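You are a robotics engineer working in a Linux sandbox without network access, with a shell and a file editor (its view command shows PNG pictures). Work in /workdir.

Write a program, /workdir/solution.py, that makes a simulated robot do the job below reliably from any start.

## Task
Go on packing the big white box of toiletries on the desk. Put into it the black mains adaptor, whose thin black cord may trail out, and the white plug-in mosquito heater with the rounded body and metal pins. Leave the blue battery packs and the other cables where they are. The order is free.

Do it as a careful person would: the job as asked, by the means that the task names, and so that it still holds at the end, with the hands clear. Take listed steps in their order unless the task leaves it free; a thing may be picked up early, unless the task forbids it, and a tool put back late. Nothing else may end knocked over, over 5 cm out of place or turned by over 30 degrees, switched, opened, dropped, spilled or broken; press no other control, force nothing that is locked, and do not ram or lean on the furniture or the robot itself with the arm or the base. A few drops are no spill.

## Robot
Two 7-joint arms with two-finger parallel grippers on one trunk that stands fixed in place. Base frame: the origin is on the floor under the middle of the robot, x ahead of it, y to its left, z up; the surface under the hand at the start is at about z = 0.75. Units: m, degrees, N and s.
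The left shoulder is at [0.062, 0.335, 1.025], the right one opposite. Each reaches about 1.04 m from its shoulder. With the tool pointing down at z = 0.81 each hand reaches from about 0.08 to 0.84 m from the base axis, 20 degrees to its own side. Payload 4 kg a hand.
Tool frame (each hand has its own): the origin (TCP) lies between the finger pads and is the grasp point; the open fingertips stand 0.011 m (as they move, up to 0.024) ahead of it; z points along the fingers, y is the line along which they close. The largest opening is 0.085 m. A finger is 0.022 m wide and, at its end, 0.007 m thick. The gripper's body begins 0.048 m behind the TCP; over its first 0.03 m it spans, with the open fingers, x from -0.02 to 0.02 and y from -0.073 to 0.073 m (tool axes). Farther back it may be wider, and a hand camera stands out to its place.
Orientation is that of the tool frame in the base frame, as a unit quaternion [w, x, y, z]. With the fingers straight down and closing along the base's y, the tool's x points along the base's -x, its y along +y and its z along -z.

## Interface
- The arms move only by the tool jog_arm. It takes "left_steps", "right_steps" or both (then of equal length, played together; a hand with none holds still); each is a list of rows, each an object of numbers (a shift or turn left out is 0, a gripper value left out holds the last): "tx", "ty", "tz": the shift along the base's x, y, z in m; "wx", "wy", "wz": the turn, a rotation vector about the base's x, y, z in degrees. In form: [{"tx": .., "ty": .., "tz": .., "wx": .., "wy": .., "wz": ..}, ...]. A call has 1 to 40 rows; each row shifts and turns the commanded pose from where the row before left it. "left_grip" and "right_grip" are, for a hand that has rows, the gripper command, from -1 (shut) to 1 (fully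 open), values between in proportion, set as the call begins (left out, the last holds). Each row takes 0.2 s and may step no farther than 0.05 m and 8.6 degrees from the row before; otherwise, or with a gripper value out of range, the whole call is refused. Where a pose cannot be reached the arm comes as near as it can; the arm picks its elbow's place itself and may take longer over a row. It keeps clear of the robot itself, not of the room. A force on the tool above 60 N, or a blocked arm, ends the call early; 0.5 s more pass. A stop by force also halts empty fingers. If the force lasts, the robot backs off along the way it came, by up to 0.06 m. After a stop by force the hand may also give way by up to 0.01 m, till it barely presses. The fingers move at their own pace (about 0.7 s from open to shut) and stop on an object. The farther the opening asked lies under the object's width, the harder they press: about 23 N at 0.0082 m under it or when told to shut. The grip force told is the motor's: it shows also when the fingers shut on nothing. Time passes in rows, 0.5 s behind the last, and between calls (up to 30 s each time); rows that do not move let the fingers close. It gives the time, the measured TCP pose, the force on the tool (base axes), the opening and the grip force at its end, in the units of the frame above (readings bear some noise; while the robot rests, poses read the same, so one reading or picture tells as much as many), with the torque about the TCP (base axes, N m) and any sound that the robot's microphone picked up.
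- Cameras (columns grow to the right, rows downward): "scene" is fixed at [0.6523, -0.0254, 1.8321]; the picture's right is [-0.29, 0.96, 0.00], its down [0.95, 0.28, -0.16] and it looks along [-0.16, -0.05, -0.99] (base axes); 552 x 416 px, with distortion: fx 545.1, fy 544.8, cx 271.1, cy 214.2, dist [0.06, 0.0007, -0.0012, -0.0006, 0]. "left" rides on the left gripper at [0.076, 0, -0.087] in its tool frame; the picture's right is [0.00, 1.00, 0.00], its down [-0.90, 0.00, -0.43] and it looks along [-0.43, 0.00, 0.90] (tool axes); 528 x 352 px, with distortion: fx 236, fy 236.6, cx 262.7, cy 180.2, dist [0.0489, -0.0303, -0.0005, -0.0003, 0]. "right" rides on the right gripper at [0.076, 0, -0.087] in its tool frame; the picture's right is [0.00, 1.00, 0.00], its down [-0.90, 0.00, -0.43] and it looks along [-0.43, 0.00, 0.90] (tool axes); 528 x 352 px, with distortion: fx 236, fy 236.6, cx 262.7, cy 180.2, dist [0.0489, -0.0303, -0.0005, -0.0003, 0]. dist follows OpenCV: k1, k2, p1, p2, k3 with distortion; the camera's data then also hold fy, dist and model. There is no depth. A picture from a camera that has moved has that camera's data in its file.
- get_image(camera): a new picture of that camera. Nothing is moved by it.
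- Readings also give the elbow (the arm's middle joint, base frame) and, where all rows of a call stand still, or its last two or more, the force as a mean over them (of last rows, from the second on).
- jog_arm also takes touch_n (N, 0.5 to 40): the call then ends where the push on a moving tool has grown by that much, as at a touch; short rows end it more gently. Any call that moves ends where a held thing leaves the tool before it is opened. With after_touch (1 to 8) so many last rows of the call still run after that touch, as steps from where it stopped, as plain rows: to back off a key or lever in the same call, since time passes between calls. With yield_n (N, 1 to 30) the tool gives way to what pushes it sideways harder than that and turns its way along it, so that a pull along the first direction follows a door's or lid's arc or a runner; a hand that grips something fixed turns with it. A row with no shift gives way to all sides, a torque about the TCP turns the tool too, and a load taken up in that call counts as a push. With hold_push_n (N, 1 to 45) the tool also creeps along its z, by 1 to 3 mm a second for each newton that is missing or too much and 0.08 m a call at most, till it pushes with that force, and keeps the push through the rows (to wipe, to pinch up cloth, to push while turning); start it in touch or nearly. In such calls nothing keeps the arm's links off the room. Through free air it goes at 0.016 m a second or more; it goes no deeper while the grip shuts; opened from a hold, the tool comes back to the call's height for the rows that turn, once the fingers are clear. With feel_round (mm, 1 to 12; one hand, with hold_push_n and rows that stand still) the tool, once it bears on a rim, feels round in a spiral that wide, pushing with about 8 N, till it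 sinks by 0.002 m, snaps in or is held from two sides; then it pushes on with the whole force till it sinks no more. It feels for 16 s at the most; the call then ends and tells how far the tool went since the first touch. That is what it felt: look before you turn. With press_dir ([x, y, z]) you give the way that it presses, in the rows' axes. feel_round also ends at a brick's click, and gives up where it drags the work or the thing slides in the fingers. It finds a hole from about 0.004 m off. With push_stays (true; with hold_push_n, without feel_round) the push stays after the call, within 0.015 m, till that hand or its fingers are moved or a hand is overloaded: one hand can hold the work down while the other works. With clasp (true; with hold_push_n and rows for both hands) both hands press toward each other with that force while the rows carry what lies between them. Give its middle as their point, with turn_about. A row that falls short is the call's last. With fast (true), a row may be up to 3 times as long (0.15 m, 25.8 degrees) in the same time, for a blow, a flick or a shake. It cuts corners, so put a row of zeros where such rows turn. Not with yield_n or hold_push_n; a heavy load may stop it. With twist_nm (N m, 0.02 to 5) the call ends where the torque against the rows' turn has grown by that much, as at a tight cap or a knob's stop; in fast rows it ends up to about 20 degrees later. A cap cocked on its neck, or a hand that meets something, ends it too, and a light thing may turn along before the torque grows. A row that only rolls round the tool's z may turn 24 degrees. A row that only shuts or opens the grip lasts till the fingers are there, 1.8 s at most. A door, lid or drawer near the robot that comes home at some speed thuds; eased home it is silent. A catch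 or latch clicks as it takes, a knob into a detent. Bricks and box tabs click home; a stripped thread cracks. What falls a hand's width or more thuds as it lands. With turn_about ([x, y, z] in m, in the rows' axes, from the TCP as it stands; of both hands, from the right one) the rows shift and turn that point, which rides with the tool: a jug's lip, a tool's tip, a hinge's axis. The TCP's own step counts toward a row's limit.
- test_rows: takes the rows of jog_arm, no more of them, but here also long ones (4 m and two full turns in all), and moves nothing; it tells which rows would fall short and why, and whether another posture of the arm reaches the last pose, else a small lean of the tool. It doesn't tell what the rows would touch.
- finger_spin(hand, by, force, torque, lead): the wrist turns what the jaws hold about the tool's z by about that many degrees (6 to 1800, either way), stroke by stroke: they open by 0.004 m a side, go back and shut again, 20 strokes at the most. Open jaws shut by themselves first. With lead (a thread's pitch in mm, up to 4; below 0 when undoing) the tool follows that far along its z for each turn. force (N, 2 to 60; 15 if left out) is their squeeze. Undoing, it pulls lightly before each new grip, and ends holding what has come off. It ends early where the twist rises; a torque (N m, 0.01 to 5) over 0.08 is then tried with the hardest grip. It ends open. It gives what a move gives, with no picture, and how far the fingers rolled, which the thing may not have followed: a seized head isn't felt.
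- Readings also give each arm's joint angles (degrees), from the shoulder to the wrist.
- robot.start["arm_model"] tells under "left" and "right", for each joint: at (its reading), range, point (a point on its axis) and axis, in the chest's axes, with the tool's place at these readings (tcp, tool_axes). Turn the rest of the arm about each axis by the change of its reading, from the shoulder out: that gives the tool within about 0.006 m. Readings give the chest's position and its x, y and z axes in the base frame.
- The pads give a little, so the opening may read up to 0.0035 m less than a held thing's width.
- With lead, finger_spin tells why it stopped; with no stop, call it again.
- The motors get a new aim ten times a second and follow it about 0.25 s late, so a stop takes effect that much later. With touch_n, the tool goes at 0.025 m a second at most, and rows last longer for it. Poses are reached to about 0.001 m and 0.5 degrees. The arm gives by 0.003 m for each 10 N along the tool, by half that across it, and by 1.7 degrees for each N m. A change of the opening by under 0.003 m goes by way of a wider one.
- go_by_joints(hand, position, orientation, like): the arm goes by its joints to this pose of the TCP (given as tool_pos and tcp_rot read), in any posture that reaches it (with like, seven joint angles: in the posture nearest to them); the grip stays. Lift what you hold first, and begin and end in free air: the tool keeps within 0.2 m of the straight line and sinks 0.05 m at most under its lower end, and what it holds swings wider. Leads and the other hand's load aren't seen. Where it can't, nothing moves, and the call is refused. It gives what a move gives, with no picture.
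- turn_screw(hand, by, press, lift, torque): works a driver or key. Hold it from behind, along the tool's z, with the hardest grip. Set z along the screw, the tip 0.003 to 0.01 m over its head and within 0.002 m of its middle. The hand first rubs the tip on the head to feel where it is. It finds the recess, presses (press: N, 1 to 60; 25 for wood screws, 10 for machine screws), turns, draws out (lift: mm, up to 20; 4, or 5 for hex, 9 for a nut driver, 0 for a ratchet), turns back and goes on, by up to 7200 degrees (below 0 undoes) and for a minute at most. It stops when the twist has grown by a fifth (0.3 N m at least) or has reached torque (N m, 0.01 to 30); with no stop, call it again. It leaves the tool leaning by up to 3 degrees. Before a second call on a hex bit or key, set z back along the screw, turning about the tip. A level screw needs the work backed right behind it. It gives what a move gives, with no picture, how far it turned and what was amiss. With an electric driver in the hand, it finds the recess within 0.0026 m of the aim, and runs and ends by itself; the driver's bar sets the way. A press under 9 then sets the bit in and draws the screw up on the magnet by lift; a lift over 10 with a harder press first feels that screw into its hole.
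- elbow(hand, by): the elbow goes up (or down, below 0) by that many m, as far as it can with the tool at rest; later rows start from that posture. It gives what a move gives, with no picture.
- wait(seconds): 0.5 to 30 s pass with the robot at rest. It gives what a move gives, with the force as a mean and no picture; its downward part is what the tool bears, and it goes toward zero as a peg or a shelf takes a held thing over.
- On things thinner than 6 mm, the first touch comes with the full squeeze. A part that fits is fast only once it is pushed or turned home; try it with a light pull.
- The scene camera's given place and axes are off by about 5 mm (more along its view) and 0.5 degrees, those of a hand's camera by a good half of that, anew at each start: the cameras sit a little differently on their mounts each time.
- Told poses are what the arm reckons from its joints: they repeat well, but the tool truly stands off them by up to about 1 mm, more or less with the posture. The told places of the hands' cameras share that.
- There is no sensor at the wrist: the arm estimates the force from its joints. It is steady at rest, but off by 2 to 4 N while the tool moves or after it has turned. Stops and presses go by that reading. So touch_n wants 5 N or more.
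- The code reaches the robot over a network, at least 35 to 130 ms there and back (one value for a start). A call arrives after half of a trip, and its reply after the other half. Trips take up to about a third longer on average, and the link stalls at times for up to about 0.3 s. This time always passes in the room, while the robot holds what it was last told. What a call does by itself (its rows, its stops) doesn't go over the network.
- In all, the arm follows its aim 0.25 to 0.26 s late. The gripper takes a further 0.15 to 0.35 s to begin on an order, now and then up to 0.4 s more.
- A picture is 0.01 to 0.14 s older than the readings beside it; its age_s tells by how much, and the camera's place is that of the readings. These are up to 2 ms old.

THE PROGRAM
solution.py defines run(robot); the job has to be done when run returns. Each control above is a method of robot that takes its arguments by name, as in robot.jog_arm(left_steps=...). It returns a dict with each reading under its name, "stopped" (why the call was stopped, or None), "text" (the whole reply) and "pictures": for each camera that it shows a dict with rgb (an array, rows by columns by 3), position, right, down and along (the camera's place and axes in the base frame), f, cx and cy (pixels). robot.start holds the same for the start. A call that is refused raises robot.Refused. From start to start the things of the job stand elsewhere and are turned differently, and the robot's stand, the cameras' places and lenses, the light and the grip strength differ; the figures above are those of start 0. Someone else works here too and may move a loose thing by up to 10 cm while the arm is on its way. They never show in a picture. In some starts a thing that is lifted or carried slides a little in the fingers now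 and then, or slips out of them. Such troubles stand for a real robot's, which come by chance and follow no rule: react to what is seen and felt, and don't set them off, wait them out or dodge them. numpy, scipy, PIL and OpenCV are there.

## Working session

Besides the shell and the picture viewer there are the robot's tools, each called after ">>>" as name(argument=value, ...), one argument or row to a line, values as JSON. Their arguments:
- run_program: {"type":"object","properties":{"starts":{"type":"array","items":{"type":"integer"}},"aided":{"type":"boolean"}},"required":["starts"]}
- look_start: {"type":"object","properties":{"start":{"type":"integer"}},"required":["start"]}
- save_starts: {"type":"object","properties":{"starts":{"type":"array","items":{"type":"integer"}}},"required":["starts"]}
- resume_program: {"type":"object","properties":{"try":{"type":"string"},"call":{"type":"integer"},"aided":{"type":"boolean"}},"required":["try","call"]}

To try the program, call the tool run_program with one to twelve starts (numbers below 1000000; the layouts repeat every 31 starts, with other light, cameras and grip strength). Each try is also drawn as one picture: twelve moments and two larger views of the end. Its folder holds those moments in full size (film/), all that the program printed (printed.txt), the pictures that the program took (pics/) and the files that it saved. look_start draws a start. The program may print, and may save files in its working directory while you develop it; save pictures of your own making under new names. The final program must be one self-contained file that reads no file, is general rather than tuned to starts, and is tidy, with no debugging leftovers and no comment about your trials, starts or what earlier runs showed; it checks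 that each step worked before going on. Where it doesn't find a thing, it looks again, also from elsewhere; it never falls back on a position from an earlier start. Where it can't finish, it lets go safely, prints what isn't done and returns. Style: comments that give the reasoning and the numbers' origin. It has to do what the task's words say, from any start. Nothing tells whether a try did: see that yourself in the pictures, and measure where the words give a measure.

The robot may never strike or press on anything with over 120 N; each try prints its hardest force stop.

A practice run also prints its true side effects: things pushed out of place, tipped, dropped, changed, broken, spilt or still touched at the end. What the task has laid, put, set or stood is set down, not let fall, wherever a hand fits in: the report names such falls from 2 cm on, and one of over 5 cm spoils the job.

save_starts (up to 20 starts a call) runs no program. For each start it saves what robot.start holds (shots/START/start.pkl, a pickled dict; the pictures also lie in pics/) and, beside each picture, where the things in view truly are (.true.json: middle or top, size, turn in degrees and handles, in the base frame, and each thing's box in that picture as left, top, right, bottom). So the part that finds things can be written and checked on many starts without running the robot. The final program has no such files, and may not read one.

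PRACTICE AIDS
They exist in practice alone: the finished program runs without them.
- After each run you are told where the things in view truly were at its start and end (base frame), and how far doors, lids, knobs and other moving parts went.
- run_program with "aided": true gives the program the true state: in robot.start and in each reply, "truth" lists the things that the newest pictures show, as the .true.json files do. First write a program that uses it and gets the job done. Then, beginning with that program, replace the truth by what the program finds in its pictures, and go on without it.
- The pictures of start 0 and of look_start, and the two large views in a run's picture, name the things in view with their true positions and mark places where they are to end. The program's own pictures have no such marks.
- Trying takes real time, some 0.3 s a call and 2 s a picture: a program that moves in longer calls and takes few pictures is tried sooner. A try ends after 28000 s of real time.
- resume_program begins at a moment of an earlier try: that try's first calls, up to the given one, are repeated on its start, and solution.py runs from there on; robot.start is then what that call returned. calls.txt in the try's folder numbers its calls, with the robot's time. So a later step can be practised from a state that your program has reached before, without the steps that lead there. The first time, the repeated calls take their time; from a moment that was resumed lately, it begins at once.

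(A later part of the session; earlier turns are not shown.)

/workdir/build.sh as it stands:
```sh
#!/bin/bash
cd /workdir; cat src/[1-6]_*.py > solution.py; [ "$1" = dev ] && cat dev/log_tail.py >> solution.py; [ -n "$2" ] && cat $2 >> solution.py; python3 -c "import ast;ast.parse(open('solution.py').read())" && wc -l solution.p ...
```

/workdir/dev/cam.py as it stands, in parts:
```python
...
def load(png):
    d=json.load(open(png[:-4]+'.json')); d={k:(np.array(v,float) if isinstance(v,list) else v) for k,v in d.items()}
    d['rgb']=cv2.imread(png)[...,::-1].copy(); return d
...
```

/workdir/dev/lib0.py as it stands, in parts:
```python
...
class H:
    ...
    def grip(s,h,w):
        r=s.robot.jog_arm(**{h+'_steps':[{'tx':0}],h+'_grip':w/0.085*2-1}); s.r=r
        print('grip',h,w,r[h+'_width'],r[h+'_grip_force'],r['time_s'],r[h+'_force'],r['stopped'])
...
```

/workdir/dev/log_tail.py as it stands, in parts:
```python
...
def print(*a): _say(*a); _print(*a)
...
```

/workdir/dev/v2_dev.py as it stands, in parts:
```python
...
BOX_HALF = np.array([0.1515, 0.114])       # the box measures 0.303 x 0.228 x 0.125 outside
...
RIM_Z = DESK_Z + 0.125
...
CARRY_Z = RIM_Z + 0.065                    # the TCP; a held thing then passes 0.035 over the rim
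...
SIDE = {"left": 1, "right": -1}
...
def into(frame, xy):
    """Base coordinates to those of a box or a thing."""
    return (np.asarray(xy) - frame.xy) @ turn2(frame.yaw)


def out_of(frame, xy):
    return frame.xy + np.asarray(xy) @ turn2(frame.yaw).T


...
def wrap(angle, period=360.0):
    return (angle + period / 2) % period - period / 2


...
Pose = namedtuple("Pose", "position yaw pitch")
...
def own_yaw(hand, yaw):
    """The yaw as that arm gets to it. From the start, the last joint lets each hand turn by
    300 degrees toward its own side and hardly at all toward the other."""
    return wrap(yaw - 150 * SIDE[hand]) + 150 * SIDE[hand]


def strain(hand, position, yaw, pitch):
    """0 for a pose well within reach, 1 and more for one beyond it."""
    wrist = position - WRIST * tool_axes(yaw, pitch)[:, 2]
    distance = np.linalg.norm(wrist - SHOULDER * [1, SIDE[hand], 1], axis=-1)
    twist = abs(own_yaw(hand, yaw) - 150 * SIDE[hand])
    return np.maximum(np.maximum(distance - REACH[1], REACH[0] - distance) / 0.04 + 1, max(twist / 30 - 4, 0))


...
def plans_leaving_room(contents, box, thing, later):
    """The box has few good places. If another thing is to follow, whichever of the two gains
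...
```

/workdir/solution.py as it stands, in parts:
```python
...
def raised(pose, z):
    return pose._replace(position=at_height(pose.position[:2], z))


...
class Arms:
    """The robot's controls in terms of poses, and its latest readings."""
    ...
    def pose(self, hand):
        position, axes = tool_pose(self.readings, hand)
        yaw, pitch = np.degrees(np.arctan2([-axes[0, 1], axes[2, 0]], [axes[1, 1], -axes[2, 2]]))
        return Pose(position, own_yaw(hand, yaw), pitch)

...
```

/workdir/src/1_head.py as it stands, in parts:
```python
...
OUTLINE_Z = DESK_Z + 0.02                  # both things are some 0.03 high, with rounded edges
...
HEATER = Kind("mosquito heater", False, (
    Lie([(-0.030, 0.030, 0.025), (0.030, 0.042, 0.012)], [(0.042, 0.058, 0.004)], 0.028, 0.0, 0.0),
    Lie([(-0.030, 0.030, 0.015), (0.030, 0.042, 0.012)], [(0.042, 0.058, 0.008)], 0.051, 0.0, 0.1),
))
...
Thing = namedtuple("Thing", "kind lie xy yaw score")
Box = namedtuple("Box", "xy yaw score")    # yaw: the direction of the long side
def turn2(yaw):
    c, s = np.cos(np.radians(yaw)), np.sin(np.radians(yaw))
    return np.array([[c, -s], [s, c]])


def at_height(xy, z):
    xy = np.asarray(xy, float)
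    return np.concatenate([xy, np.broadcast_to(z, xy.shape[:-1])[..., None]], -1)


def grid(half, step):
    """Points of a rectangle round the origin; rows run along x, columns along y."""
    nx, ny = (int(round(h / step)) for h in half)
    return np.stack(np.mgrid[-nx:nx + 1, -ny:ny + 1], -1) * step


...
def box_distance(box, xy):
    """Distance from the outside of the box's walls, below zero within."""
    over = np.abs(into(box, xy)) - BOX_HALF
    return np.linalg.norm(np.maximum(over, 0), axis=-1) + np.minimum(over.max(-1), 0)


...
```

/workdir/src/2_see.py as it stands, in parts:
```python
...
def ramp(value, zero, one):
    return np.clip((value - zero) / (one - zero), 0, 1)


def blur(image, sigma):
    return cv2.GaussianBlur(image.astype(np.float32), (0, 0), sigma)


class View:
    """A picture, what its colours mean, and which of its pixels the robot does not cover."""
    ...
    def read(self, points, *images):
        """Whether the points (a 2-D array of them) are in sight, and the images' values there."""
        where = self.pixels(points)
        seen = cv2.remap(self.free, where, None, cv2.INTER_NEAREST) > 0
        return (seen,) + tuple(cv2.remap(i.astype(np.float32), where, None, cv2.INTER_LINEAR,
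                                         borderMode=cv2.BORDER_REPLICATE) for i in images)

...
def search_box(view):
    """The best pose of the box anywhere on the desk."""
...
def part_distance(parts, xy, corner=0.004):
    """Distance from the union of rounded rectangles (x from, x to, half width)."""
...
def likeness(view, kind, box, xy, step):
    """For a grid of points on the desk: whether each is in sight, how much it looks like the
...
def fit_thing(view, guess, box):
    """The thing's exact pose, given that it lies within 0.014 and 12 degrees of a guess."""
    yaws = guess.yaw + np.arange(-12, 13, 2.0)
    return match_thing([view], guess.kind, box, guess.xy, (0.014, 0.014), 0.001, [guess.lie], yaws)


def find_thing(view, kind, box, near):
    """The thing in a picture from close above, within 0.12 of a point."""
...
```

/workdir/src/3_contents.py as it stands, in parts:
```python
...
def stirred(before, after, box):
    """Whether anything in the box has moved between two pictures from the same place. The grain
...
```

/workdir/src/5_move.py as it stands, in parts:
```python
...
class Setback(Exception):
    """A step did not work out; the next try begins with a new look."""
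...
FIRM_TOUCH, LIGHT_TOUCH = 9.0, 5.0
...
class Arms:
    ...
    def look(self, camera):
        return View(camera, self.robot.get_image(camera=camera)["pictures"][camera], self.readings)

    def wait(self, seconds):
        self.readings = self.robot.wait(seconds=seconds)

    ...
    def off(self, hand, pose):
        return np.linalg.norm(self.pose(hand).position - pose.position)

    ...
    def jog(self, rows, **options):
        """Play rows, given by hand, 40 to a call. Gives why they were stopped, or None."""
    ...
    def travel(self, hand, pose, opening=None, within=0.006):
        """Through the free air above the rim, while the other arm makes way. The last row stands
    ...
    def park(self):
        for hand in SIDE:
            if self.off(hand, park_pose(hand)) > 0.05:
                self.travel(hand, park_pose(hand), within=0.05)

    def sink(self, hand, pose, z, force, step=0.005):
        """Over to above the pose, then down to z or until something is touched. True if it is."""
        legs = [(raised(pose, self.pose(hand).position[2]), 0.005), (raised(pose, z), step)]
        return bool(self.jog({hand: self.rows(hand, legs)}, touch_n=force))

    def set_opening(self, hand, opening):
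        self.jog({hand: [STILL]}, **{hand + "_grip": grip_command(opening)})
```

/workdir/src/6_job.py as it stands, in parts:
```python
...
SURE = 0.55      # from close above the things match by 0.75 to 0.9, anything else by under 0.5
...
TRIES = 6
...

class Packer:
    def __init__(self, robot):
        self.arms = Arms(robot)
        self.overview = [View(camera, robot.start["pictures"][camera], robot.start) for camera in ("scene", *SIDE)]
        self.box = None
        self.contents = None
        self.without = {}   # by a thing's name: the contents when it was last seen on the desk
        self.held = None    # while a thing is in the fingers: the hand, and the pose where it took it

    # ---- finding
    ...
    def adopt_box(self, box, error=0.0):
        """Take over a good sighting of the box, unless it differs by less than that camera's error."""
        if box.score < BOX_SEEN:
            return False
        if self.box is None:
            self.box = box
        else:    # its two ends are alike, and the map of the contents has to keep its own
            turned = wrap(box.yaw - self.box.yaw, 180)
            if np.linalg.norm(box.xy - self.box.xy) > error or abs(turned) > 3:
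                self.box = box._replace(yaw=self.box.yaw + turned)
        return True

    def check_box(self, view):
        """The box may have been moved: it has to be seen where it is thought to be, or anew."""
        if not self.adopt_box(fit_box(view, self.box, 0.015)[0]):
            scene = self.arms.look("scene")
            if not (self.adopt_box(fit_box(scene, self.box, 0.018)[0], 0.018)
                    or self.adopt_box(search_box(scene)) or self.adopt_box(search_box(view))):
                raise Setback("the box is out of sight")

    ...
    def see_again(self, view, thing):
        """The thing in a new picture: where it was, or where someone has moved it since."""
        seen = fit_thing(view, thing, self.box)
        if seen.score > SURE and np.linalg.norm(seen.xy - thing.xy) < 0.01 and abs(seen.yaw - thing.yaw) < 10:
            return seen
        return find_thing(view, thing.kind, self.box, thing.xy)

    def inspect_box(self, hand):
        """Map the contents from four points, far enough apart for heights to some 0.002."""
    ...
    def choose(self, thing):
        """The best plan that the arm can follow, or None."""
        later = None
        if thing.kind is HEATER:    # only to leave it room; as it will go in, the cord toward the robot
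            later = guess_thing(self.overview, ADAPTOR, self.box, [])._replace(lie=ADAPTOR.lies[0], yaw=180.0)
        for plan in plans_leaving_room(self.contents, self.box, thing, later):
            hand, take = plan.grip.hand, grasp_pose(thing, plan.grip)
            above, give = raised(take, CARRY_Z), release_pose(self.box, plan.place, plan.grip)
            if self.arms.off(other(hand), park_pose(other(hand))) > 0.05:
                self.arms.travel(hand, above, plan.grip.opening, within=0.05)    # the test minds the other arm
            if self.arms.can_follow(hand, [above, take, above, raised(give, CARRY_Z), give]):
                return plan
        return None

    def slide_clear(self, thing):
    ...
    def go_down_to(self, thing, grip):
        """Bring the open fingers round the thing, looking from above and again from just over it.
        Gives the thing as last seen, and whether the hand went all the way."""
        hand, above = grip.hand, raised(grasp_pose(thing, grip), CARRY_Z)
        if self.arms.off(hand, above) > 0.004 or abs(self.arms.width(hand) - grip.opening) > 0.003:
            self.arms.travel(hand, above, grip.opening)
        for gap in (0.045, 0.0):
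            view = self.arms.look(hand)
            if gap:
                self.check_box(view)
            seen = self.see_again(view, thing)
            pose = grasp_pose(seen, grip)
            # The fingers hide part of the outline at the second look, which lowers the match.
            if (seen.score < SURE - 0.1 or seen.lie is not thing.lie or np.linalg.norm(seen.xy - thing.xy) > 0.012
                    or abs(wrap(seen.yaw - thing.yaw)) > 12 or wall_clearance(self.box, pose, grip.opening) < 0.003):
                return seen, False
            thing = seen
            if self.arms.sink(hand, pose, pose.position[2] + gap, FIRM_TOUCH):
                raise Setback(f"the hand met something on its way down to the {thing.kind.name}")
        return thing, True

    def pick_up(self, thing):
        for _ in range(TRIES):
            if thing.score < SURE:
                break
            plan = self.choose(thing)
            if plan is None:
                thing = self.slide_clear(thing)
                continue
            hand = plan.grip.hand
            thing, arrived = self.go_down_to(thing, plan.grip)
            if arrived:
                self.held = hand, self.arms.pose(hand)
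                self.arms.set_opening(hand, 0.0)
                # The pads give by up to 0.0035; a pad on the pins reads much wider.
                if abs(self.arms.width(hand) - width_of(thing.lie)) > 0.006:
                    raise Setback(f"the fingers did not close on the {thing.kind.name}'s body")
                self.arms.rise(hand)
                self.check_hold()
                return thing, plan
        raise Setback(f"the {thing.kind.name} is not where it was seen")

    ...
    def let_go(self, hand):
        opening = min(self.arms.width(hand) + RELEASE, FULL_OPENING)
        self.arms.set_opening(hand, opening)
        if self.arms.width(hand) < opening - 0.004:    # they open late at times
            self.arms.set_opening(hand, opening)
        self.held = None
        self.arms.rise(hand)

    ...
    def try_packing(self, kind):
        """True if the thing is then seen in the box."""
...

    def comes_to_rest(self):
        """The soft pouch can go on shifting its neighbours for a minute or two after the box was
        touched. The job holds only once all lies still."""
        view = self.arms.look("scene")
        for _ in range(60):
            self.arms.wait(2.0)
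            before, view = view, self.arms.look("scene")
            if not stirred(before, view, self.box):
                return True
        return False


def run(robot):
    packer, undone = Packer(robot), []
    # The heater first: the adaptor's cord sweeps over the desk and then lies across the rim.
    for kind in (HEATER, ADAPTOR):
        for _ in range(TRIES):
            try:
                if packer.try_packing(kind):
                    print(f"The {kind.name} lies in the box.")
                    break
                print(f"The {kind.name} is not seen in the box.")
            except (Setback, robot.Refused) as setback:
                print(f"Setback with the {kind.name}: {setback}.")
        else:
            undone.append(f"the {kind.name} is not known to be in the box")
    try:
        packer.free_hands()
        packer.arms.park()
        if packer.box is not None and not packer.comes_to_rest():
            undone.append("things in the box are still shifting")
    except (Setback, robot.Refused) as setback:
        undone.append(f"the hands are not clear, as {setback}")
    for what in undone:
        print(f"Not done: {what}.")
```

View /workdir/dev/a.png

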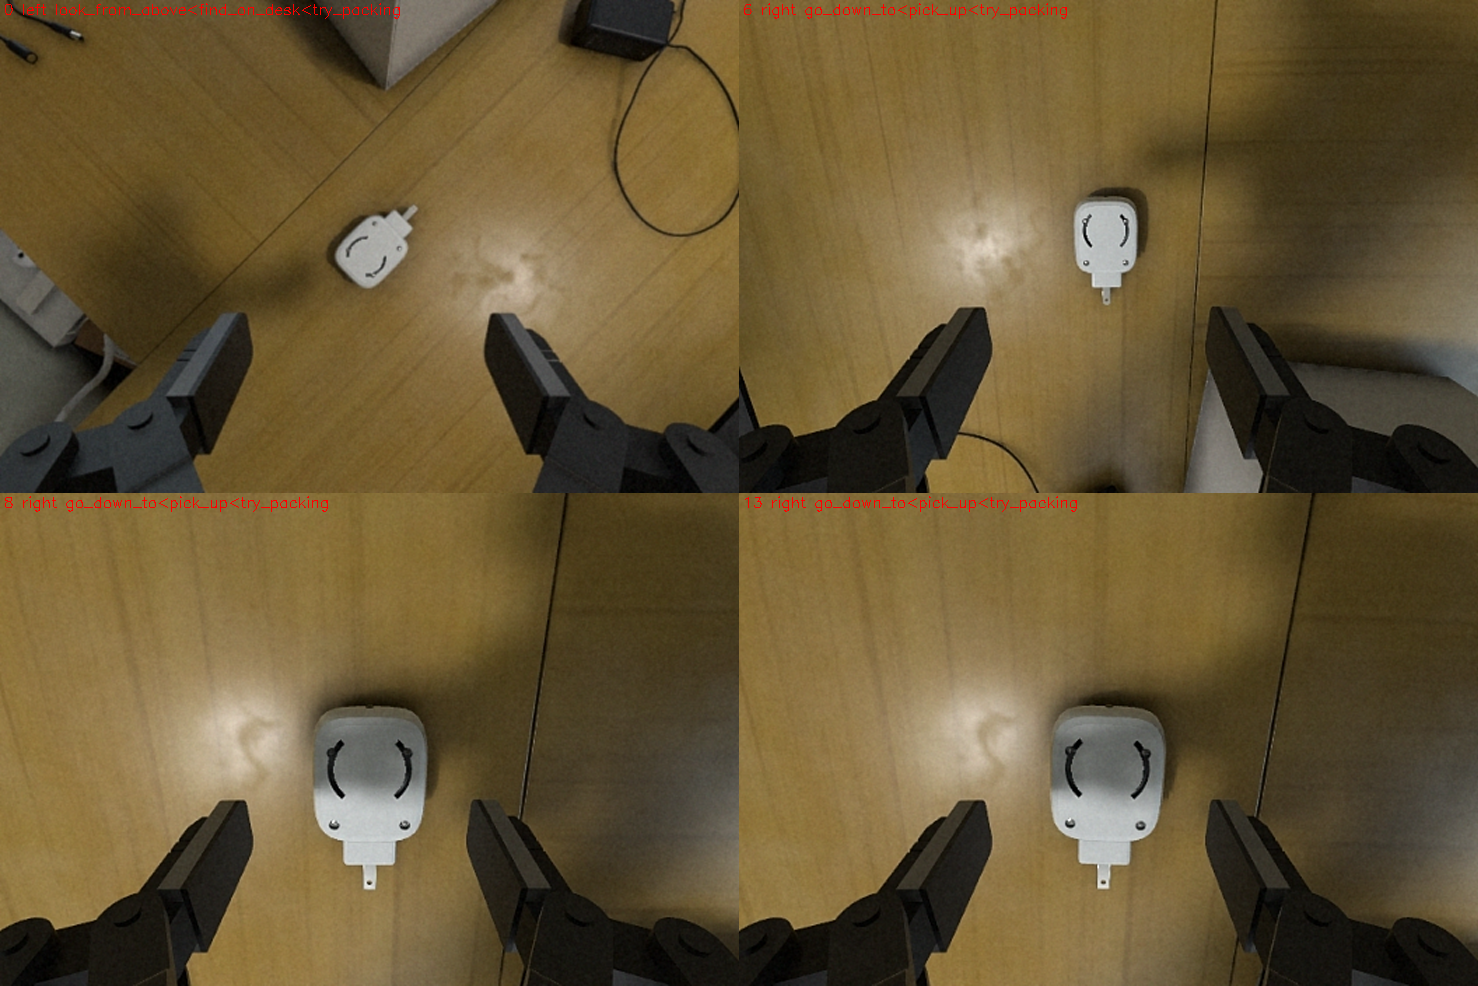

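```bash
cd /workdir && cat > dev/t421.py <<'E'
import sys,pickle; sys.path.insert(0,'/workdir')
exec(''.join(open(f'/workdir/src/{n}').read() for n in ('1_head.py','2_see.py')))
L=pickle.load(open('runs/018_start421/log.pkl','rb'))
box=Box(np.array([0.7212,-0.06]),83.4,1)
out=[]
for i in (6,8):
    e=L[i]; v=View(e['cam'],e['pic'],e['state'])
    t=Thing(HEATER,HEATER.lies[0],np.array([0.526,0.22]),-90,1)
    print(i,fit_thing(v,t,box)[2:],v.wood_light)
    xy=grid((0.08,0.08),0.001)+t.xy
    seen,like,cl=likeness(v,HEATER,box,xy,0.001)
    s,light,yellow,lilac=v.read(at_height(xy,OUTLINE_Z),v.light,v.yellow,blur(v.lilac,2))
    print(light[80,60:110:5].round(2)-v.wood_light,yellow[80,50:115:5].round(2),lilac[80,50:115:5].round(3))
    out.append(np.hstack([like*seen,cl*seen,ramp(light-v.wood_light,-1,1),ramp(yellow,-0.2,0.8),ramp(lilac,-0.1,0.1)]))
cv2.imwrite('dev/a.png',cv2.resize((np.vstack(out)*255).astype(np.uint8),None,fx=1.8,fy=1.8))
E
python3 dev/t421.py; sed -n 28,40p runs/018_start428/calls.txt
```

```text
6 (array([0.526, 0.22 ]), np.float64(-90.0), 0.747260570526123) 4.58156
[0.7084398  0.7084398  0.6984401  0.68843985 0.71844006 0.6984401
 0.68843985 0.6984401  0.7084398  0.6984401 ] [-0.01 -0.   -0.01 -0.01 -0.01 -0.   -0.   -0.   -0.01 -0.01 -0.01 -0.
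  0.11] [-0.011 -0.009 -0.011 -0.012 -0.012 -0.011 -0.012 -0.012 -0.013 -0.012
 -0.01  -0.012 -0.045]
8 (array([0.527, 0.219]), np.float64(-98.0), 0.449130654335022) 4.688285
[ 0.6517153   0.5817151   0.40171528  0.16171503 -0.00828505 -0.0182848
  0.01171494  0.02171516  0.04171515  0.10171509] [-0.01 -0.01 -0.01 -0.   -0.    0.02  0.03  0.04  0.02  0.03  0.01  0.03
  0.22] [-0.012 -0.01  -0.014 -0.013 -0.018 -0.022 -0.03  -0.038 -0.034 -0.028
 -0.028 -0.028 -0.069]
28 49.9 s jog_arm
29 49.9 s get_image
30 52.6 s jog_arm
31 54.5 s jog_arm
32 56.8 s jog_arm
33 58.8 s jog_arm
34 58.8 s get_image
35 59.9 s jog_arm
36 60.6 s jog_arm
37 69.2 s jog_arm
38 70.3 s jog_arm
39 72.2 s jog_arm
40 73.6 s jog_arm
```

View /workdir/dev/a.png

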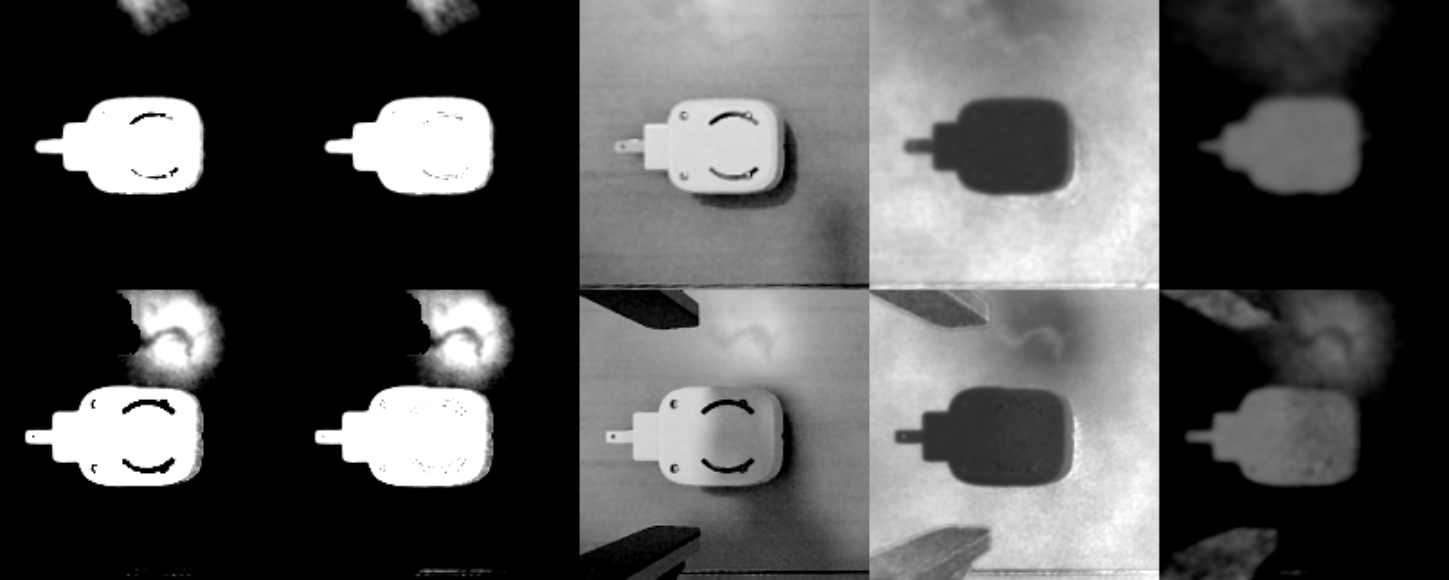

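```bash
cd /workdir && cat > dev/looks.py <<'E'
import pickle,glob,numpy as np
# collect (picture, thing, box) for each close look in the logs
rows=[]
for d in sorted(glob.glob('runs/009_*')+glob.glob('runs/01[0128]_*')):
    try: L=pickle.load(open(d+'/log.pkl','rb')); E=pickle.load(open(d+'/events.pkl','rb'))
    except Exception as e: continue
    box=None; last={}
    for name,n,r in E:
        if name=='box': box=r
        if name in('find_thing','see_again'):
            i=n-1
            while L[i]['cam']=='scene': i-=1
            e=L[i]; z=e['state'][e['cam']+'_tool_pos'][2]
            if rows and rows[-1]['run']==d and rows[-1]['i']==i: rows.pop()
            rows.append(dict(run=d,i=i,name=name,z=z,thing=r,box=box,e=e,before=last.get(r['kind'])))
            if r['score']>0.6: last[r['kind']]=r
pickle.dump(rows,open('dev/looks.pkl','wb'))
for kind in('mosquito heater','mains adaptor'):
    for nm,sel in(('find',lambda r:r['name']=='find_thing'),('above',lambda r:r['name']=='see_again' and r['z']>0.9),('near',lambda r:r['name']=='see_again' and r['z']<0.9)):
        s=sorted((round(r['thing']['score'],2),r['run'][5:].replace('start','')) for r in rows if r['thing']['kind']==kind and sel(r))
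        print(kind,nm,len(s),s[:12],np.median([x[0] for x in s]))
E
python3 dev/looks.py
cat > dev/probe428.py <<'E'

def run(robot):
    a = Arms(robot); hand='left'
    p = a.pose(hand); print(p, a.readings['left_joint angles'])
    rows = a.rows(hand, [(raised(p, p.position[2]), 0.005), (raised(p, 0.81), 0.005)])
    print(robot.test_rows(left_steps=rows)['text'])
    r = robot.jog_arm(left_steps=rows, touch_n=9.0); print(r['text']); print({k:v for k,v in r.items() if k not in ('text','pictures')})
E
cat src/[1-6]_*.py dev/probe428.py > solution.py
```

```text
mosquito heater find 57 [(0.72, '011_31'), (0.74, '011_29'), (0.8, '012_2001'), (0.81, '010_18'), (0.81, '011_21'), (0.82, '009_14'), (0.82, '011_19'), (0.82, '011_24'), (0.82, '012_3002'), (0.82, '012_60005'), (0.82, '018_415'), (0.83, '009_14')] 0.86
mosquito heater above 58 [(0.74, '018_421'), (0.75, '018_421'), (0.75, '018_421'), (0.75, '018_421'), (0.76, '011_24'), (0.76, '018_421'), (0.76, '018_421'), (0.78, '018_432'), (0.8, '012_3002'), (0.81, '011_19'), (0.81, '011_21'), (0.81, '018_403')] 0.85
mosquito heater near 52 [(0.45, '018_421'), (0.45, '018_421'), (0.46, '018_421'), (0.46, '018_421'), (0.47, '018_421'), (0.47, '018_421'), (0.59, '011_21'), (0.62, '018_426'), (0.64, '011_24'), (0.66, '012_3002'), (0.7, '010_9'), (0.71, '009_3')] 0.745
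mains adaptor find 48 [(0.74, '018_403'), (0.78, '018_417'), (0.81, '018_421'), (0.82, '018_416'), (0.83, '009_3'), (0.85, '010_13'), (0.85, '011_24'), (0.85, '011_33'), (0.85, '012_4003'), (0.85, '018_432'), (0.86, '011_21'), (0.86, '011_27')] 0.89
mains adaptor above 48 [(0.72, '018_403'), (0.77, '010_17'), (0.77, '018_421'), (0.8, '012_300011'), (0.8, '018_415'), (0.81, '018_416'), (0.82, '011_28'), (0.82, '012_100009'), (0.83, '009_3'), (0.83, '011_33'), (0.83, '012_2001'), (0.84, '009_1')] 0.86
mains adaptor near 48 [(0.52, '018_421'), (0.55, '018_403'), (0.62, '011_21'), (0.64, '018_415'), (0.65, '011_24'), (0.65, '012_2001'), (0.65, '012_300011'), (0.66, '009_3'), (0.67, '010_13'), (0.67, '012_900008'), (0.67, '018_432'), (0.68, '010_10')] 0.73
```

>>> resume_program(
  try="018_start428",
  call=33,
)

```text
start 428: the program ran to its end; ended at 65 s after 2 calls; force stops 0; side effects: heater is still touched; picture: runs/019_start428/film.png
truly, at the start (base frame, m): black mains adaptor middle [0.514, -0.094, 0.765], turned -92.0 degrees; big white box middle [0.707, 0.138, 0.812], turned 84.0 degrees; white plug-in mosquito heater middle [0.53, 0.208, 0.764], turned -90.0 degrees; black cord of the mains adaptor middle [0.424, -0.097, 0.756]
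truly, at the end (base frame, m): black mains adaptor middle [0.514, -0.094, 0.765], turned -92.0 degrees; big white box middle [0.707, 0.138, 0.812], turned 84.0 degrees; white plug-in mosquito heater middle [0.642, 0.074, 0.816], turned 145.0 degrees; white usb charger middle [0.66, 0.082, 0.779], turned 155.0 degrees; white tube of shampoo middle [0.65, 0.113, 0.76], turned 89.0 degrees; white carton of cotton buds middle [0.619, 0.046, 0.765], turned 84.0 degrees; cap of the shampoo tube middle [0.708, 0.112, 0.767], turned 89.0 degrees; white carton of thread middle [0.626, 0.011, 0.762], turned 84.0 degrees; black comb middle [0.719, 0.128, 0.755], turned 80.0 degrees; small yellow pack of plasters middle [0.611, 0.17, 0.759], turned 79.0 degrees; flat white carton of floss middle [0.703, 0.003, 0.758], turned 84.0 degrees; brown bottle of hair oil middle [0.637, 0.194, 0.765], turned 75.0 degrees; slim white toothbrush carton middle [0.784, 0.132, 0.786], turned 176.0 degrees; pale pouch with a shower cap middle [0.783, 0.037, 0.774]; brown bottle of toner middle [0.647, 0.228, 0.765], turned -90.0 degrees; cap of the toner bottle middle [0.615, 0.228, 0.765], turned -90.0 degrees
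Pose(position=array([0.6499, 0.0866, 0.9397]), yaw=np.float64(54.747758680579636), pitch=np.float64(24.95138417193959)) [175.5, -74.0, 91.6, 34.0, 54.0, 103.2, 89.1]
every row is in reach
time_s: 64.5
left_tool_pos: [0.6503, 0.0869, 0.8306]
left_tcp_rot: [-0.19, -0.449, 0.867, -0.102]
left_force: [1.3, -0.4, 0.7]
left_ft_torque: [0.01, 0.1, -0.23]
left_width: 0.0508
left_grip_force: 32.3
left_joint angles: [171.2, -82.3, 93.3, 45.3, 57.3, 92.0, 87.7]
left_elbow: [0.4729, 0.3819, 1.088]
right_tool_pos: [0.3796, -0.4407, 1.1003]
right_tcp_rot: [-0.127, 0.864, 0.403, 0.275]
right_force: [3.0, 0.9, 0.5]
right_ft_torque: [-0.22, 0.18, -0.02]
right_width: 0.0852
right_grip_force: 0.2
right_joint angles: [-12.4, 2.1, 40.1, 105.4, -36.0, 83.2, 110.4]
right_elbow: [0.078, -0.341, 1.445]
left joints allow a turn about the tool's z of: [90.0, -270.0]
chest position: [0.0, -0.0, 1.0247]
chest axes: [[1.0, 0.0, 0.0], [0.0, 1.0, 0.0], [0.0, 0.0, 1.0]]
stopped in row 26 (left hand): the force on the tool changed by as much as was asked; the commanded pose now lies on the row's line, as far along as the tool got
{'stopped': "stopped in row 26 (left hand): the force on the tool changed by as much as was asked; the commanded pose now lies on the row's line, as far along as the tool got", 'time_s': 64.5, 'left_tool_pos': [0.6503, 0.0869, 0.8306], 'left_tcp_rot': [-0.19, -0.449, 0.867, -0.102], 'left_force': [1.3, -0.4, 0.7], 'left_ft_torque': [0.01, 0.1, -0.23], 'left_width': 0.0508, 'left_grip_force': 32.3, 'left_joint angles': [171.2, -82.3, 93.3, 45.3, 57.3, 92.0, 87.7], 'left_elbow': [0.4729, 0.3819, 1.088], 'right_tool_pos': [0.3796, -0.4407, 1.1003], 'right_tcp_rot': [-0.127, 0.864, 0.403, 0.275], 'right_force': [3.0, 0.9, 0.5], 'right_ft_torque': [-0.22, 0.18, -0.02], 'right_width':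 0.0852, 'right_grip_force': 0.2, 'right_joint angles': [-12.4, 2.1, 40.1, 105.4, -36.0, 83.2, 110.4], 'right_elbow': [0.078, -0.341, 1.445], "left joints allow a turn about the tool's z of": [90.0, -270.0], 'chest position': [0.0, -0.0, 1.0247], 'chest axes': [[1.0, 0.0, 0.0], [0.0, 1.0, 0.0], [0.0, 0.0, 1.0]], 'stopped in row 26 (left hand)': "the force on the tool changed by as much as was asked; the commanded pose now lies on the row's line, as far along as the tool got"}
```

```bash
cd /workdir && cat > solution.py <<'E'
def run(robot):
    print(robot.start.get('text')); print({k:v for k,v in robot.start.items() if k not in ('text','pictures','arm_model')})
E
```

```text
(no output)
```

>>> resume_program(
  try="018_start428",
  call=35,
)

```text
start 428: the program ran to its end; ended at 60 s after 0 calls; force stops 0; side effects: heater is still touched; picture: runs/020_start428/film.png
truly, at the start (base frame, m): black mains adaptor middle [0.514, -0.094, 0.765], turned -92.0 degrees; big white box middle [0.707, 0.138, 0.812], turned 84.0 degrees; white plug-in mosquito heater middle [0.53, 0.208, 0.764], turned -90.0 degrees; black cord of the mains adaptor middle [0.424, -0.097, 0.756]
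truly, at the end (base frame, m): black mains adaptor middle [0.514, -0.094, 0.765], turned -92.0 degrees; big white box middle [0.707, 0.138, 0.812], turned 84.0 degrees; white plug-in mosquito heater middle [0.642, 0.074, 0.925], turned 117.0 degrees; white usb charger middle [0.66, 0.082, 0.779], turned 155.0 degrees; white tube of shampoo middle [0.65, 0.113, 0.76], turned 89.0 degrees; white carton of cotton buds middle [0.619, 0.046, 0.765], turned 84.0 degrees; cap of the shampoo tube middle [0.708, 0.112, 0.767], turned 89.0 degrees; white carton of thread middle [0.626, 0.011, 0.762], turned 84.0 degrees; black comb middle [0.719, 0.128, 0.755], turned 80.0 degrees; cap of the hair oil bottle middle [0.668, 0.185, 0.765], turned 75.0 degrees; pale pouch with a shower cap middle [0.768, 0.063, 0.771]; flat white carton of floss middle [0.703, 0.003, 0.758], turned 84.0 degrees; slim white toothbrush carton middle [0.778, 0.158, 0.782], turned -2.0 degrees; brown bottle of toner middle [0.647, 0.228, 0.765], turned -90.0 degrees; white carton of cotton pads middle [0.766, -0.003, 0.762], turned 84.0 degrees; white tube of body lotion middle [0.759, 0.218, 0.761], turned 85.0 degrees
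time_s: 59.9
left_tool_pos: [0.6513, 0.0871, 0.9398]
left_tcp_rot: [-0.192, -0.448, 0.867, -0.104]
left_force: [0.8, -0.3, -0.1]
left_ft_torque: [-0.01, 0.16, -0.23]
left_width: 0.0508
left_grip_force: 32.5
left_joint angles: [175.3, -74.1, 91.4, 34.1, 54.0, 102.9, 89.4]
left_elbow: [0.4629, 0.3511, 1.1459]
left hand out of reach, approached as far as the arm can: row 1 (row 1: joint 1 at its end (1 is at the shoulder); short by 0.003 m and 1.0 degrees)
right_tool_pos: [0.3796, -0.4408, 1.1002]
right_tcp_rot: [-0.127, 0.864, 0.403, 0.275]
right_force: [3.2, -0.4, 1.2]
right_ft_torque: [-0.13, 0.32, 0.09]
right_width: 0.0852
right_grip_force: 0.0
right_joint angles: [-12.4, 2.1, 40.2, 105.4, -36.0, 83.2, 110.4]
right_elbow: [0.078, -0.341, 1.445]
left joints allow a turn about the tool's z of: [80.0, -260.0]
chest position: [0.0, -0.0, 1.0247]
chest axes: [[1.0, 0.0, 0.0], [0.0, 1.0, 0.0], [0.0, 0.0, 1.0]]
{'stopped': None, 'time_s': 59.9, 'left_tool_pos': [0.6513, 0.0871, 0.9398], 'left_tcp_rot': [-0.192, -0.448, 0.867, -0.104], 'left_force': [0.8, -0.3, -0.1], 'left_ft_torque': [-0.01, 0.16, -0.23], 'left_width': 0.0508, 'left_grip_force': 32.5, 'left_joint angles': [175.3, -74.1, 91.4, 34.1, 54.0, 102.9, 89.4], 'left_elbow': [0.4629, 0.3511, 1.1459], 'left hand out of reach, approached as far as the arm can': 'row 1 (row 1: joint 1 at its end (1 is at the shoulder); short by 0.003 m and 1.0 degrees)', 'right_tool_pos': [0.3796, -0.4408, 1.1002], 'right_tcp_rot': [-0.127, 0.864, 0.403, 0.275], 'right_force': [3.2, -0.4, 1.2], 'right_ft_torque': [-0.13, 0.32, 0.09], 'right_width': 0.0852, 'right_grip_force': 0.0, 'right_joint angles': [-12.4, 2.1, 40.2, 105.4, -36.0, 83.2, 110.4], 'right_elbow': [0.078, -0.341, 1.445], "left joints allow a turn about the tool's z of": [80.0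, -260.0], 'chest position': [0.0, -0.0, 1.0247], 'chest axes': [[1.0, 0.0, 0.0], [0.0, 1.0, 0.0], [0.0, 0.0, 1.0]]}
```

```bash
cd /workdir && cat > dev/tsheen.py <<'E'
import sys,pickle
exec(''.join(open(f'/workdir/src/{n}').read() for n in ('1_head.py','2_see.py')))
R=pickle.load(open('dev/looks.pkl','rb'))
out=[]
for r in R:
    t=r['thing']; 
    if t['kind']!='mosquito heater': continue
    e=r['e']; v=View(e['cam'],e['pic'],e['state']); box=Box(**r['box'])
    xy=grid((0.16,0.16),0.002)+t['xy']
    seen,like,cl=likeness(v,HEATER,box,xy,0.002)
    s,yellow,light=v.read(at_height(xy,OUTLINE_Z),blur(v.yellow,1.5),v.light)
    d=np.linalg.norm(xy-t['xy'],axis=-1)
    core=np.median(yellow[d<0.015])
    m=seen&(d>0.045)&(light>v.wood_light+0.25)&(box_distance(box,xy)>0.03)
    m&=part_distance(HEATER.lies[0].body+HEATER.lies[0].extras,(xy-t['xy'])@turn2(t['yaw']))>0.012
    if m.sum()>50:
        i=np.argmin(np.where(m,blur(yellow,2),9)); 
        out.append((round(float(np.percentile(yellow[m],3)-core),2),round(float(core),2),round(float(d.ravel()[i]),3),round(r['z'],2),round(t['score'],2),r['run'][5:],r['i']))
for o in sorted(out)[:30]: print(o)
print(len(out), np.percentile([o[1] for o in out],[0,5,50,95,100]))
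print(sorted(out,key=lambda o:o[2])[:20])
E
python3 dev/tsheen.py
```

```text
(0.09, -0.0, 0.098, 0.94, 0.81, '011_start21', 6)
(0.09, 0.06, 0.138, 0.94, 0.87, '011_start36', 6)
(0.1, 0.06, 0.138, 0.96, 0.88, '011_start36', 0)
(0.11, 0.09, 0.139, 0.96, 0.86, '012_start300011', 0)
(0.12, 0.09, 0.137, 0.94, 0.86, '012_start300011', 6)
(0.14, -0.03, 0.137, 0.94, 0.82, '018_start426', 6)
(0.14, -0.02, 0.134, 0.94, 0.85, '018_start428', 5)
(0.14, -0.02, 0.14, 0.96, 0.83, '018_start426', 0)
(0.14, 0.0, 0.046, 0.82, 0.45, '018_start421', 28)
(0.14, 0.01, 0.046, 0.82, 0.45, '018_start421', 33)
(0.14, 0.01, 0.046, 0.82, 0.46, '018_start421', 8)
(0.14, 0.01, 0.046, 0.82, 0.46, '018_start421', 18)
(0.14, 0.01, 0.046, 0.82, 0.47, '018_start421', 13)
(0.14, 0.01, 0.046, 0.82, 0.47, '018_start421', 23)
(0.14, 0.03, 0.139, 0.96, 0.86, '012_start70006', 0)
(0.15, -0.04, 0.136, 0.96, 0.87, '012_start900008', 0)
(0.15, -0.03, 0.138, 0.96, 0.87, '011_start20', 0)
(0.15, -0.03, 0.143, 0.96, 0.72, '011_start31', 0)
(0.15, -0.02, 0.136, 0.96, 0.85, '018_start428', 0)
(0.15, -0.01, 0.136, 0.94, 0.85, '012_start50004', 5)
(0.15, -0.01, 0.143, 0.96, 0.86, '018_start425', 0)
(0.15, 0.01, 0.138, 0.94, 0.86, '010_start7', 6)
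(0.15, 0.03, 0.138, 0.94, 0.87, '012_start70006', 6)
(0.16, -0.04, 0.133, 0.94, 0.87, '011_start23', 6)
(0.16, -0.03, 0.067, 0.82, 0.59, '011_start21', 8)
(0.16, -0.03, 0.1, 0.82, 0.8, '018_start428', 10)
(0.16, -0.02, 0.108, 0.94, 0.87, '018_start428', 7)
(0.16, -0.02, 0.112, 0.94, 0.87, '018_start428', 8)
(0.16, -0.01, 0.098, 0.94, 0.75, '018_start421', 26)
(0.16, -0.01, 0.098, 0.94, 0.76, '018_start421', 11)
161 [-0.1  -0.06  0.    0.06  0.1 ]
[(0.2, 0.01, 0.045, 0.82, 0.7, '010_start9', 8), (0.32, -0.03, 0.046, 0.82, 0.73, '010_start10', 9), (0.3, 0.01, 0.046, 0.82, 0.75, '010_start18', 8), (0.26, -0.07, 0.046, 0.82, 0.66, '012_start3002', 8), (0.14, 0.01, 0.046, 0.82, 0.46, '018_start421', 8), (0.14, 0.01, 0.046, 0.82, 0.47, '018_start421', 13), (0.14, 0.01, 0.046, 0.82, 0.46, '018_start421', 18), (0.14, 0.01, 0.046, 0.82, 0.47, '018_start421', 23), (0.14, 0.0, 0.046, 0.82, 0.45, '018_start421', 28), (0.14, 0.01, 0.046, 0.82, 0.45, '018_start421', 33), (0.27, 0.01, 0.046, 0.82, 0.76, '018_start429', 8), (0.29, 0.0, 0.047, 0.82, 0.79, '011_start26', 8), (0.22, -0.02, 0.048, 0.82, 0.71, '009_start3', 8), (0.31, -0.01, 0.048, 0.82, 0.72, '012_start1000', 8), (0.33, -0.0, 0.048, 0.82, 0.79, '012_start200010', 8), (0.33, 0.1, 0.049, 0.82, 0.77, '018_start405', 7), (0.25, -0.05, 0.05, 0.82, 0.73, '011_start23', 7), (0.3, -0.04, 0.051, 0.82, 0.74, '012_start80007', 8), (0.24, 0.05, 0.054, 0.82, 0.75, '010_start17', 8), (0.39, 0.01, 0.054, 0.82, 0.8, '018_start417', 9)]
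```

```bash
cd /workdir && cp -r src dev/src_v21 && python3 - <<'E'
import re
def sub(path, old, new):
    s=open(path).read(); assert s.count(old)==1, (path, old, s.count(old)); open(path,'w').write(s.replace(old,new))

sub('src/5_move.py','''        legs = [(raised(pose, self.pose(hand).position[2]), 0.005), (raised(pose, z), step)]
        return bool(self.jog({hand: self.rows(hand, legs)}, touch_n=force))
''','''        for _ in range(4):    # a joint at its end cuts such a call short; the arm then finds another posture
            legs = [(raised(pose, self.pose(hand).position[2]), 0.005), (raised(pose, z), step)]
            if self.jog({hand: self.rows(hand, legs)}, touch_n=force):
                return True
            if self.off(hand, raised(pose, z)) < 0.005:
                return False
        raise Setback(f"the {hand} arm does not get down to its pose")
''')

sub('src/6_job.py','''        return find_thing(view, thing.kind, self.box, thing.xy)

    def inspect_box''','''        seen = find_thing(view, thing.kind, self.box, thing.xy)
        # From very near, the lamp's sheen or a finger can blur the outline. A weak match at the
        # old place shows that it is still there, and the earlier look tells best how it lies.
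        return thing if 0.3 < seen.score <= SURE and np.linalg.norm(seen.xy - thing.xy) < 0.012 else seen

    def inspect_box''')
sub('src/6_job.py','''            # The fingers hide part of the outline at the second look, which lowers the match.
            if (seen.score < SURE - 0.1 or seen.lie''','''            if (seen.score < SURE or seen.lie''')

sub('src/6_job.py','''        for plan in plans_leaving_room(self.contents, self.box, thing, later):
''','''        plans = plans_leaving_room(self.contents, self.box, thing, later)
        # A grip (hand, turn and pitch) that has failed twice gives way to the others.
        for plan in sorted(plans, key=lambda p: self.tried.count(p.grip[:3]) // 2):
''')
sub('src/6_job.py','''raised(give, CARRY_Z), give]):
                return plan
''','''raised(give, CARRY_Z), give]):
                self.tried.append(plan.grip[:3])
                return plan
''')
sub('src/6_job.py','''        self.box = None
        self.contents = None
''','''        self.box = None
        self.track = []     # every pose that the box was seen in
        self.contents = None
        self.tried = []     # the grips that were chosen for the thing in hand
''')
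sub('src/6_job.py','''                self.box = box._replace(yaw=self.box.yaw + turned)
        return True
''','''                self.box = box._replace(yaw=self.box.yaw + turned)
        self.track.append(self.box)
        return True
''')
sub('src/6_job.py','''    def comes_to_rest(self):
        """The soft pouch can go on shifting its neighbours for a minute or two after the box was
        touched. The job holds only once all lies still."""
        view = self.arms.look("scene")
        for _ in range(60):
            self.arms.wait(2.0)
            before, view = view, self.arms.look("scene")
            if not stirred(before, view, self.box):
                return True
        return False
''','''    def comes_to_rest(self):
        """The soft pouch can go on shifting its neighbours for a minute or two after the box was
        touched. The job holds only once all lies still."""
        self.arms.park()
        view = self.arms.look("scene")
        for _ in range(60):
            self.arms.wait(2.0)
            before, view = view, self.arms.look("scene")
            self.check_box(view)
            if not stirred(before, view, self.box):
                return True
        return False

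    def draw_box_to(self, goal):
        """Take the box by the middle of a wall and slide it. The wall that faces the way is the
        best, since the pads bear little torque."""
        ways = []
        for hand, facing, turn in product(SIDE, (0, 90, 180, 270), (-90, 90)):
            normal = turn2(facing)[:, 0]
            take, give = (Pose(at_height(out_of(box, normal * BOX_HALF), RIM_Z - 0.005), box.yaw + facing + turn, 0)
                          for box in (self.box, goal))
            effort = max(strain(hand, *raised(pose, CARRY_Z)) for pose in (take, give))
            swing = abs(own_yaw(hand, give.yaw) - own_yaw(hand, take.yaw))
            if effort < 1 and swing < 90:
                ways.append((0.02 * effort - abs(into(self.box, goal.xy) @ normal), hand, take, give))
        if not ways:
            raise Setback("no hand gets at the box's rim")
        _, hand, take, give = min(ways, key=lambda way: way[0])
        self.arms.travel(hand, raised(take, CARRY_Z), 0.045)
        if not self.arms.sink(hand, take, take.position[2], FIRM_TOUCH):
            self.arms.set_opening(hand, 0.0)
            self.arms.jog({hand: self.arms.rows(hand, [(give, 0.005)], angle=2.0)}, touch_n=25.0)
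            self.let_go(hand)

    def leave_in_order(self):
        """Wait until all lies still, with the box where it belongs. The pouch can walk it over
        the desk little by little; one single jump is somebody else's doing, and stays."""
        home, still = self.track[0], self.comes_to_rest()
        steps = np.linalg.norm(np.diff([box.xy for box in self.track], axis=0), axis=1)
        if steps.max() > 0.7 * np.linalg.norm(self.box.xy - home.xy):
            home = self.box
        for attempt in range(4):
            # The task allows 0.05 and 30 degrees.
            if np.linalg.norm(self.box.xy - home.xy) < 0.038 and abs(self.box.yaw - home.yaw) < 24:
                break
            if attempt == 3:
                raise Setback("the box does not stay in its place")
            self.draw_box_to(home)
            still = self.comes_to_rest()
        if not still:
            raise Setback("things in the box are still shifting")
''')
sub('src/6_job.py','''        for _ in range(TRIES):
            try:
                if packer.try_packing(kind):''','''        packer.tried.clear()
        for _ in range(TRIES):
            try:
                if packer.try_packing(kind):''')
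sub('src/6_job.py','''        packer.arms.park()
        if packer.box is not None and not packer.comes_to_rest():
            undone.append("things in the box are still shifting")
    except (Setback, robot.Refused) as setback:
        undone.append(f"the hands are not clear, as {setback}")
''','''        packer.arms.park()
        if packer.box is not None:
            packer.leave_in_order()
    except (Setback, robot.Refused) as setback:
        undone.append(str(setback))
''')
E
./build.sh dev; cat runs/018_start403/calls.txt | tail -5
```

```text
1197 solution.py
54 99.5 s jog_arm
55 99.6 s get_image
56 99.8 s get_image
57 102.3 s wait
58 102.4 s get_image
```

```bash
cd /workdir && python3 - <<'E'
def sub(path, old, new):
    s=open(path).read(); assert s.count(old)==1, (path, old, s.count(old)); open(path,'w').write(s.replace(old,new))
sub('src/6_job.py','''        steps = np.linalg.norm(np.diff([box.xy for box in self.track], axis=0), axis=1)
        if steps.max() > 0.7 * np.linalg.norm(self.box.xy - home.xy):
            home = self.box
        for attempt in range(4):
            # The task allows 0.05 and 30 degrees.
            if np.linalg.norm(self.box.xy - home.xy) < 0.038 and abs(self.box.yaw - home.yaw) < 24:
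                break
            if attempt == 3:
                raise Setback("the box does not stay in its place")
            self.draw_box_to(home)
            still = self.comes_to_rest()
        if not still:
''','''        if max(map(apart, self.track, self.track[1:])) > 0.7 * apart(home, self.box):
            home = self.box
        for _ in range(3):
            if apart(home, self.box) > 0.8:
                self.draw_box_to(home)
                still = self.comes_to_rest()
        if apart(home, self.box) > 1:
            raise Setback("the box does not stay in its place")
        if not still:
''')
sub('src/6_job.py','''class Packer:
''','''def apart(a, b):
    """How far two poses of the box differ, as a share of what the task allows."""
    return max(np.linalg.norm(a.xy - b.xy) / 0.05, abs(a.yaw - b.yaw) / 30)


class Packer:
''')
E
cat > dev/inj_box.py <<'E'

def _run(robot):
    p = Packer.__new__(Packer); p.arms = Arms(robot); p.box = None; p.track = []; p.held = None
    p.adopt_box(search_box(p.arms.look('scene')))
    now = p.box; home = Box(np.array([0.725, -0.1245]), now.yaw + wrap(79.6 - now.yaw, 180), 1)
    p.track = [Box(home.xy + s * (now.xy - home.xy), home.yaw + s * (now.yaw - home.yaw), 1) for s in np.linspace(0, 1, 6)]
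    p.leave_in_order()
    print(p.box, home)
E
./build.sh dev dev/inj_box.py
```

```text
1207 solution.py
```

>>> resume_program(
  try="018_start403",
  call=57,
)

```text
start 403: the program ran to its end; ended at 128 s after 15 calls; force stops 0; side effects: none; picture: runs/021_start403/film.png
truly, at the start (base frame, m): black mains adaptor middle [0.514, -0.144, 0.765], turned -92.0 degrees; big white box middle [0.722, -0.127, 0.812], turned 80.0 degrees; white plug-in mosquito heater middle [0.53, 0.158, 0.764], turned -90.0 degrees; black cord of the mains adaptor middle [0.424, -0.147, 0.756]
truly, at the end (base frame, m): black mains adaptor middle [0.743, -0.21, 0.788], turned -103.0 degrees; big white box middle [0.724, -0.123, 0.812], turned 80.0 degrees; white plug-in mosquito heater middle [0.788, -0.118, 0.767], turned 108.0 degrees; barrel plug of the mains adaptor middle [0.484, -0.3, 0.756], turned 111.0 degrees; black cord of the mains adaptor middle [0.589, -0.202, 0.819]
rest True after 3 s dark []
rest True after 5 s dark []
Box(xy=array([ 0.726, -0.12 ]), yaw=np.float64(79.6), score=np.float64(0.7440260887145996)) Box(xy=array([ 0.725 , -0.1245]), yaw=np.float64(79.6), score=1)
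```

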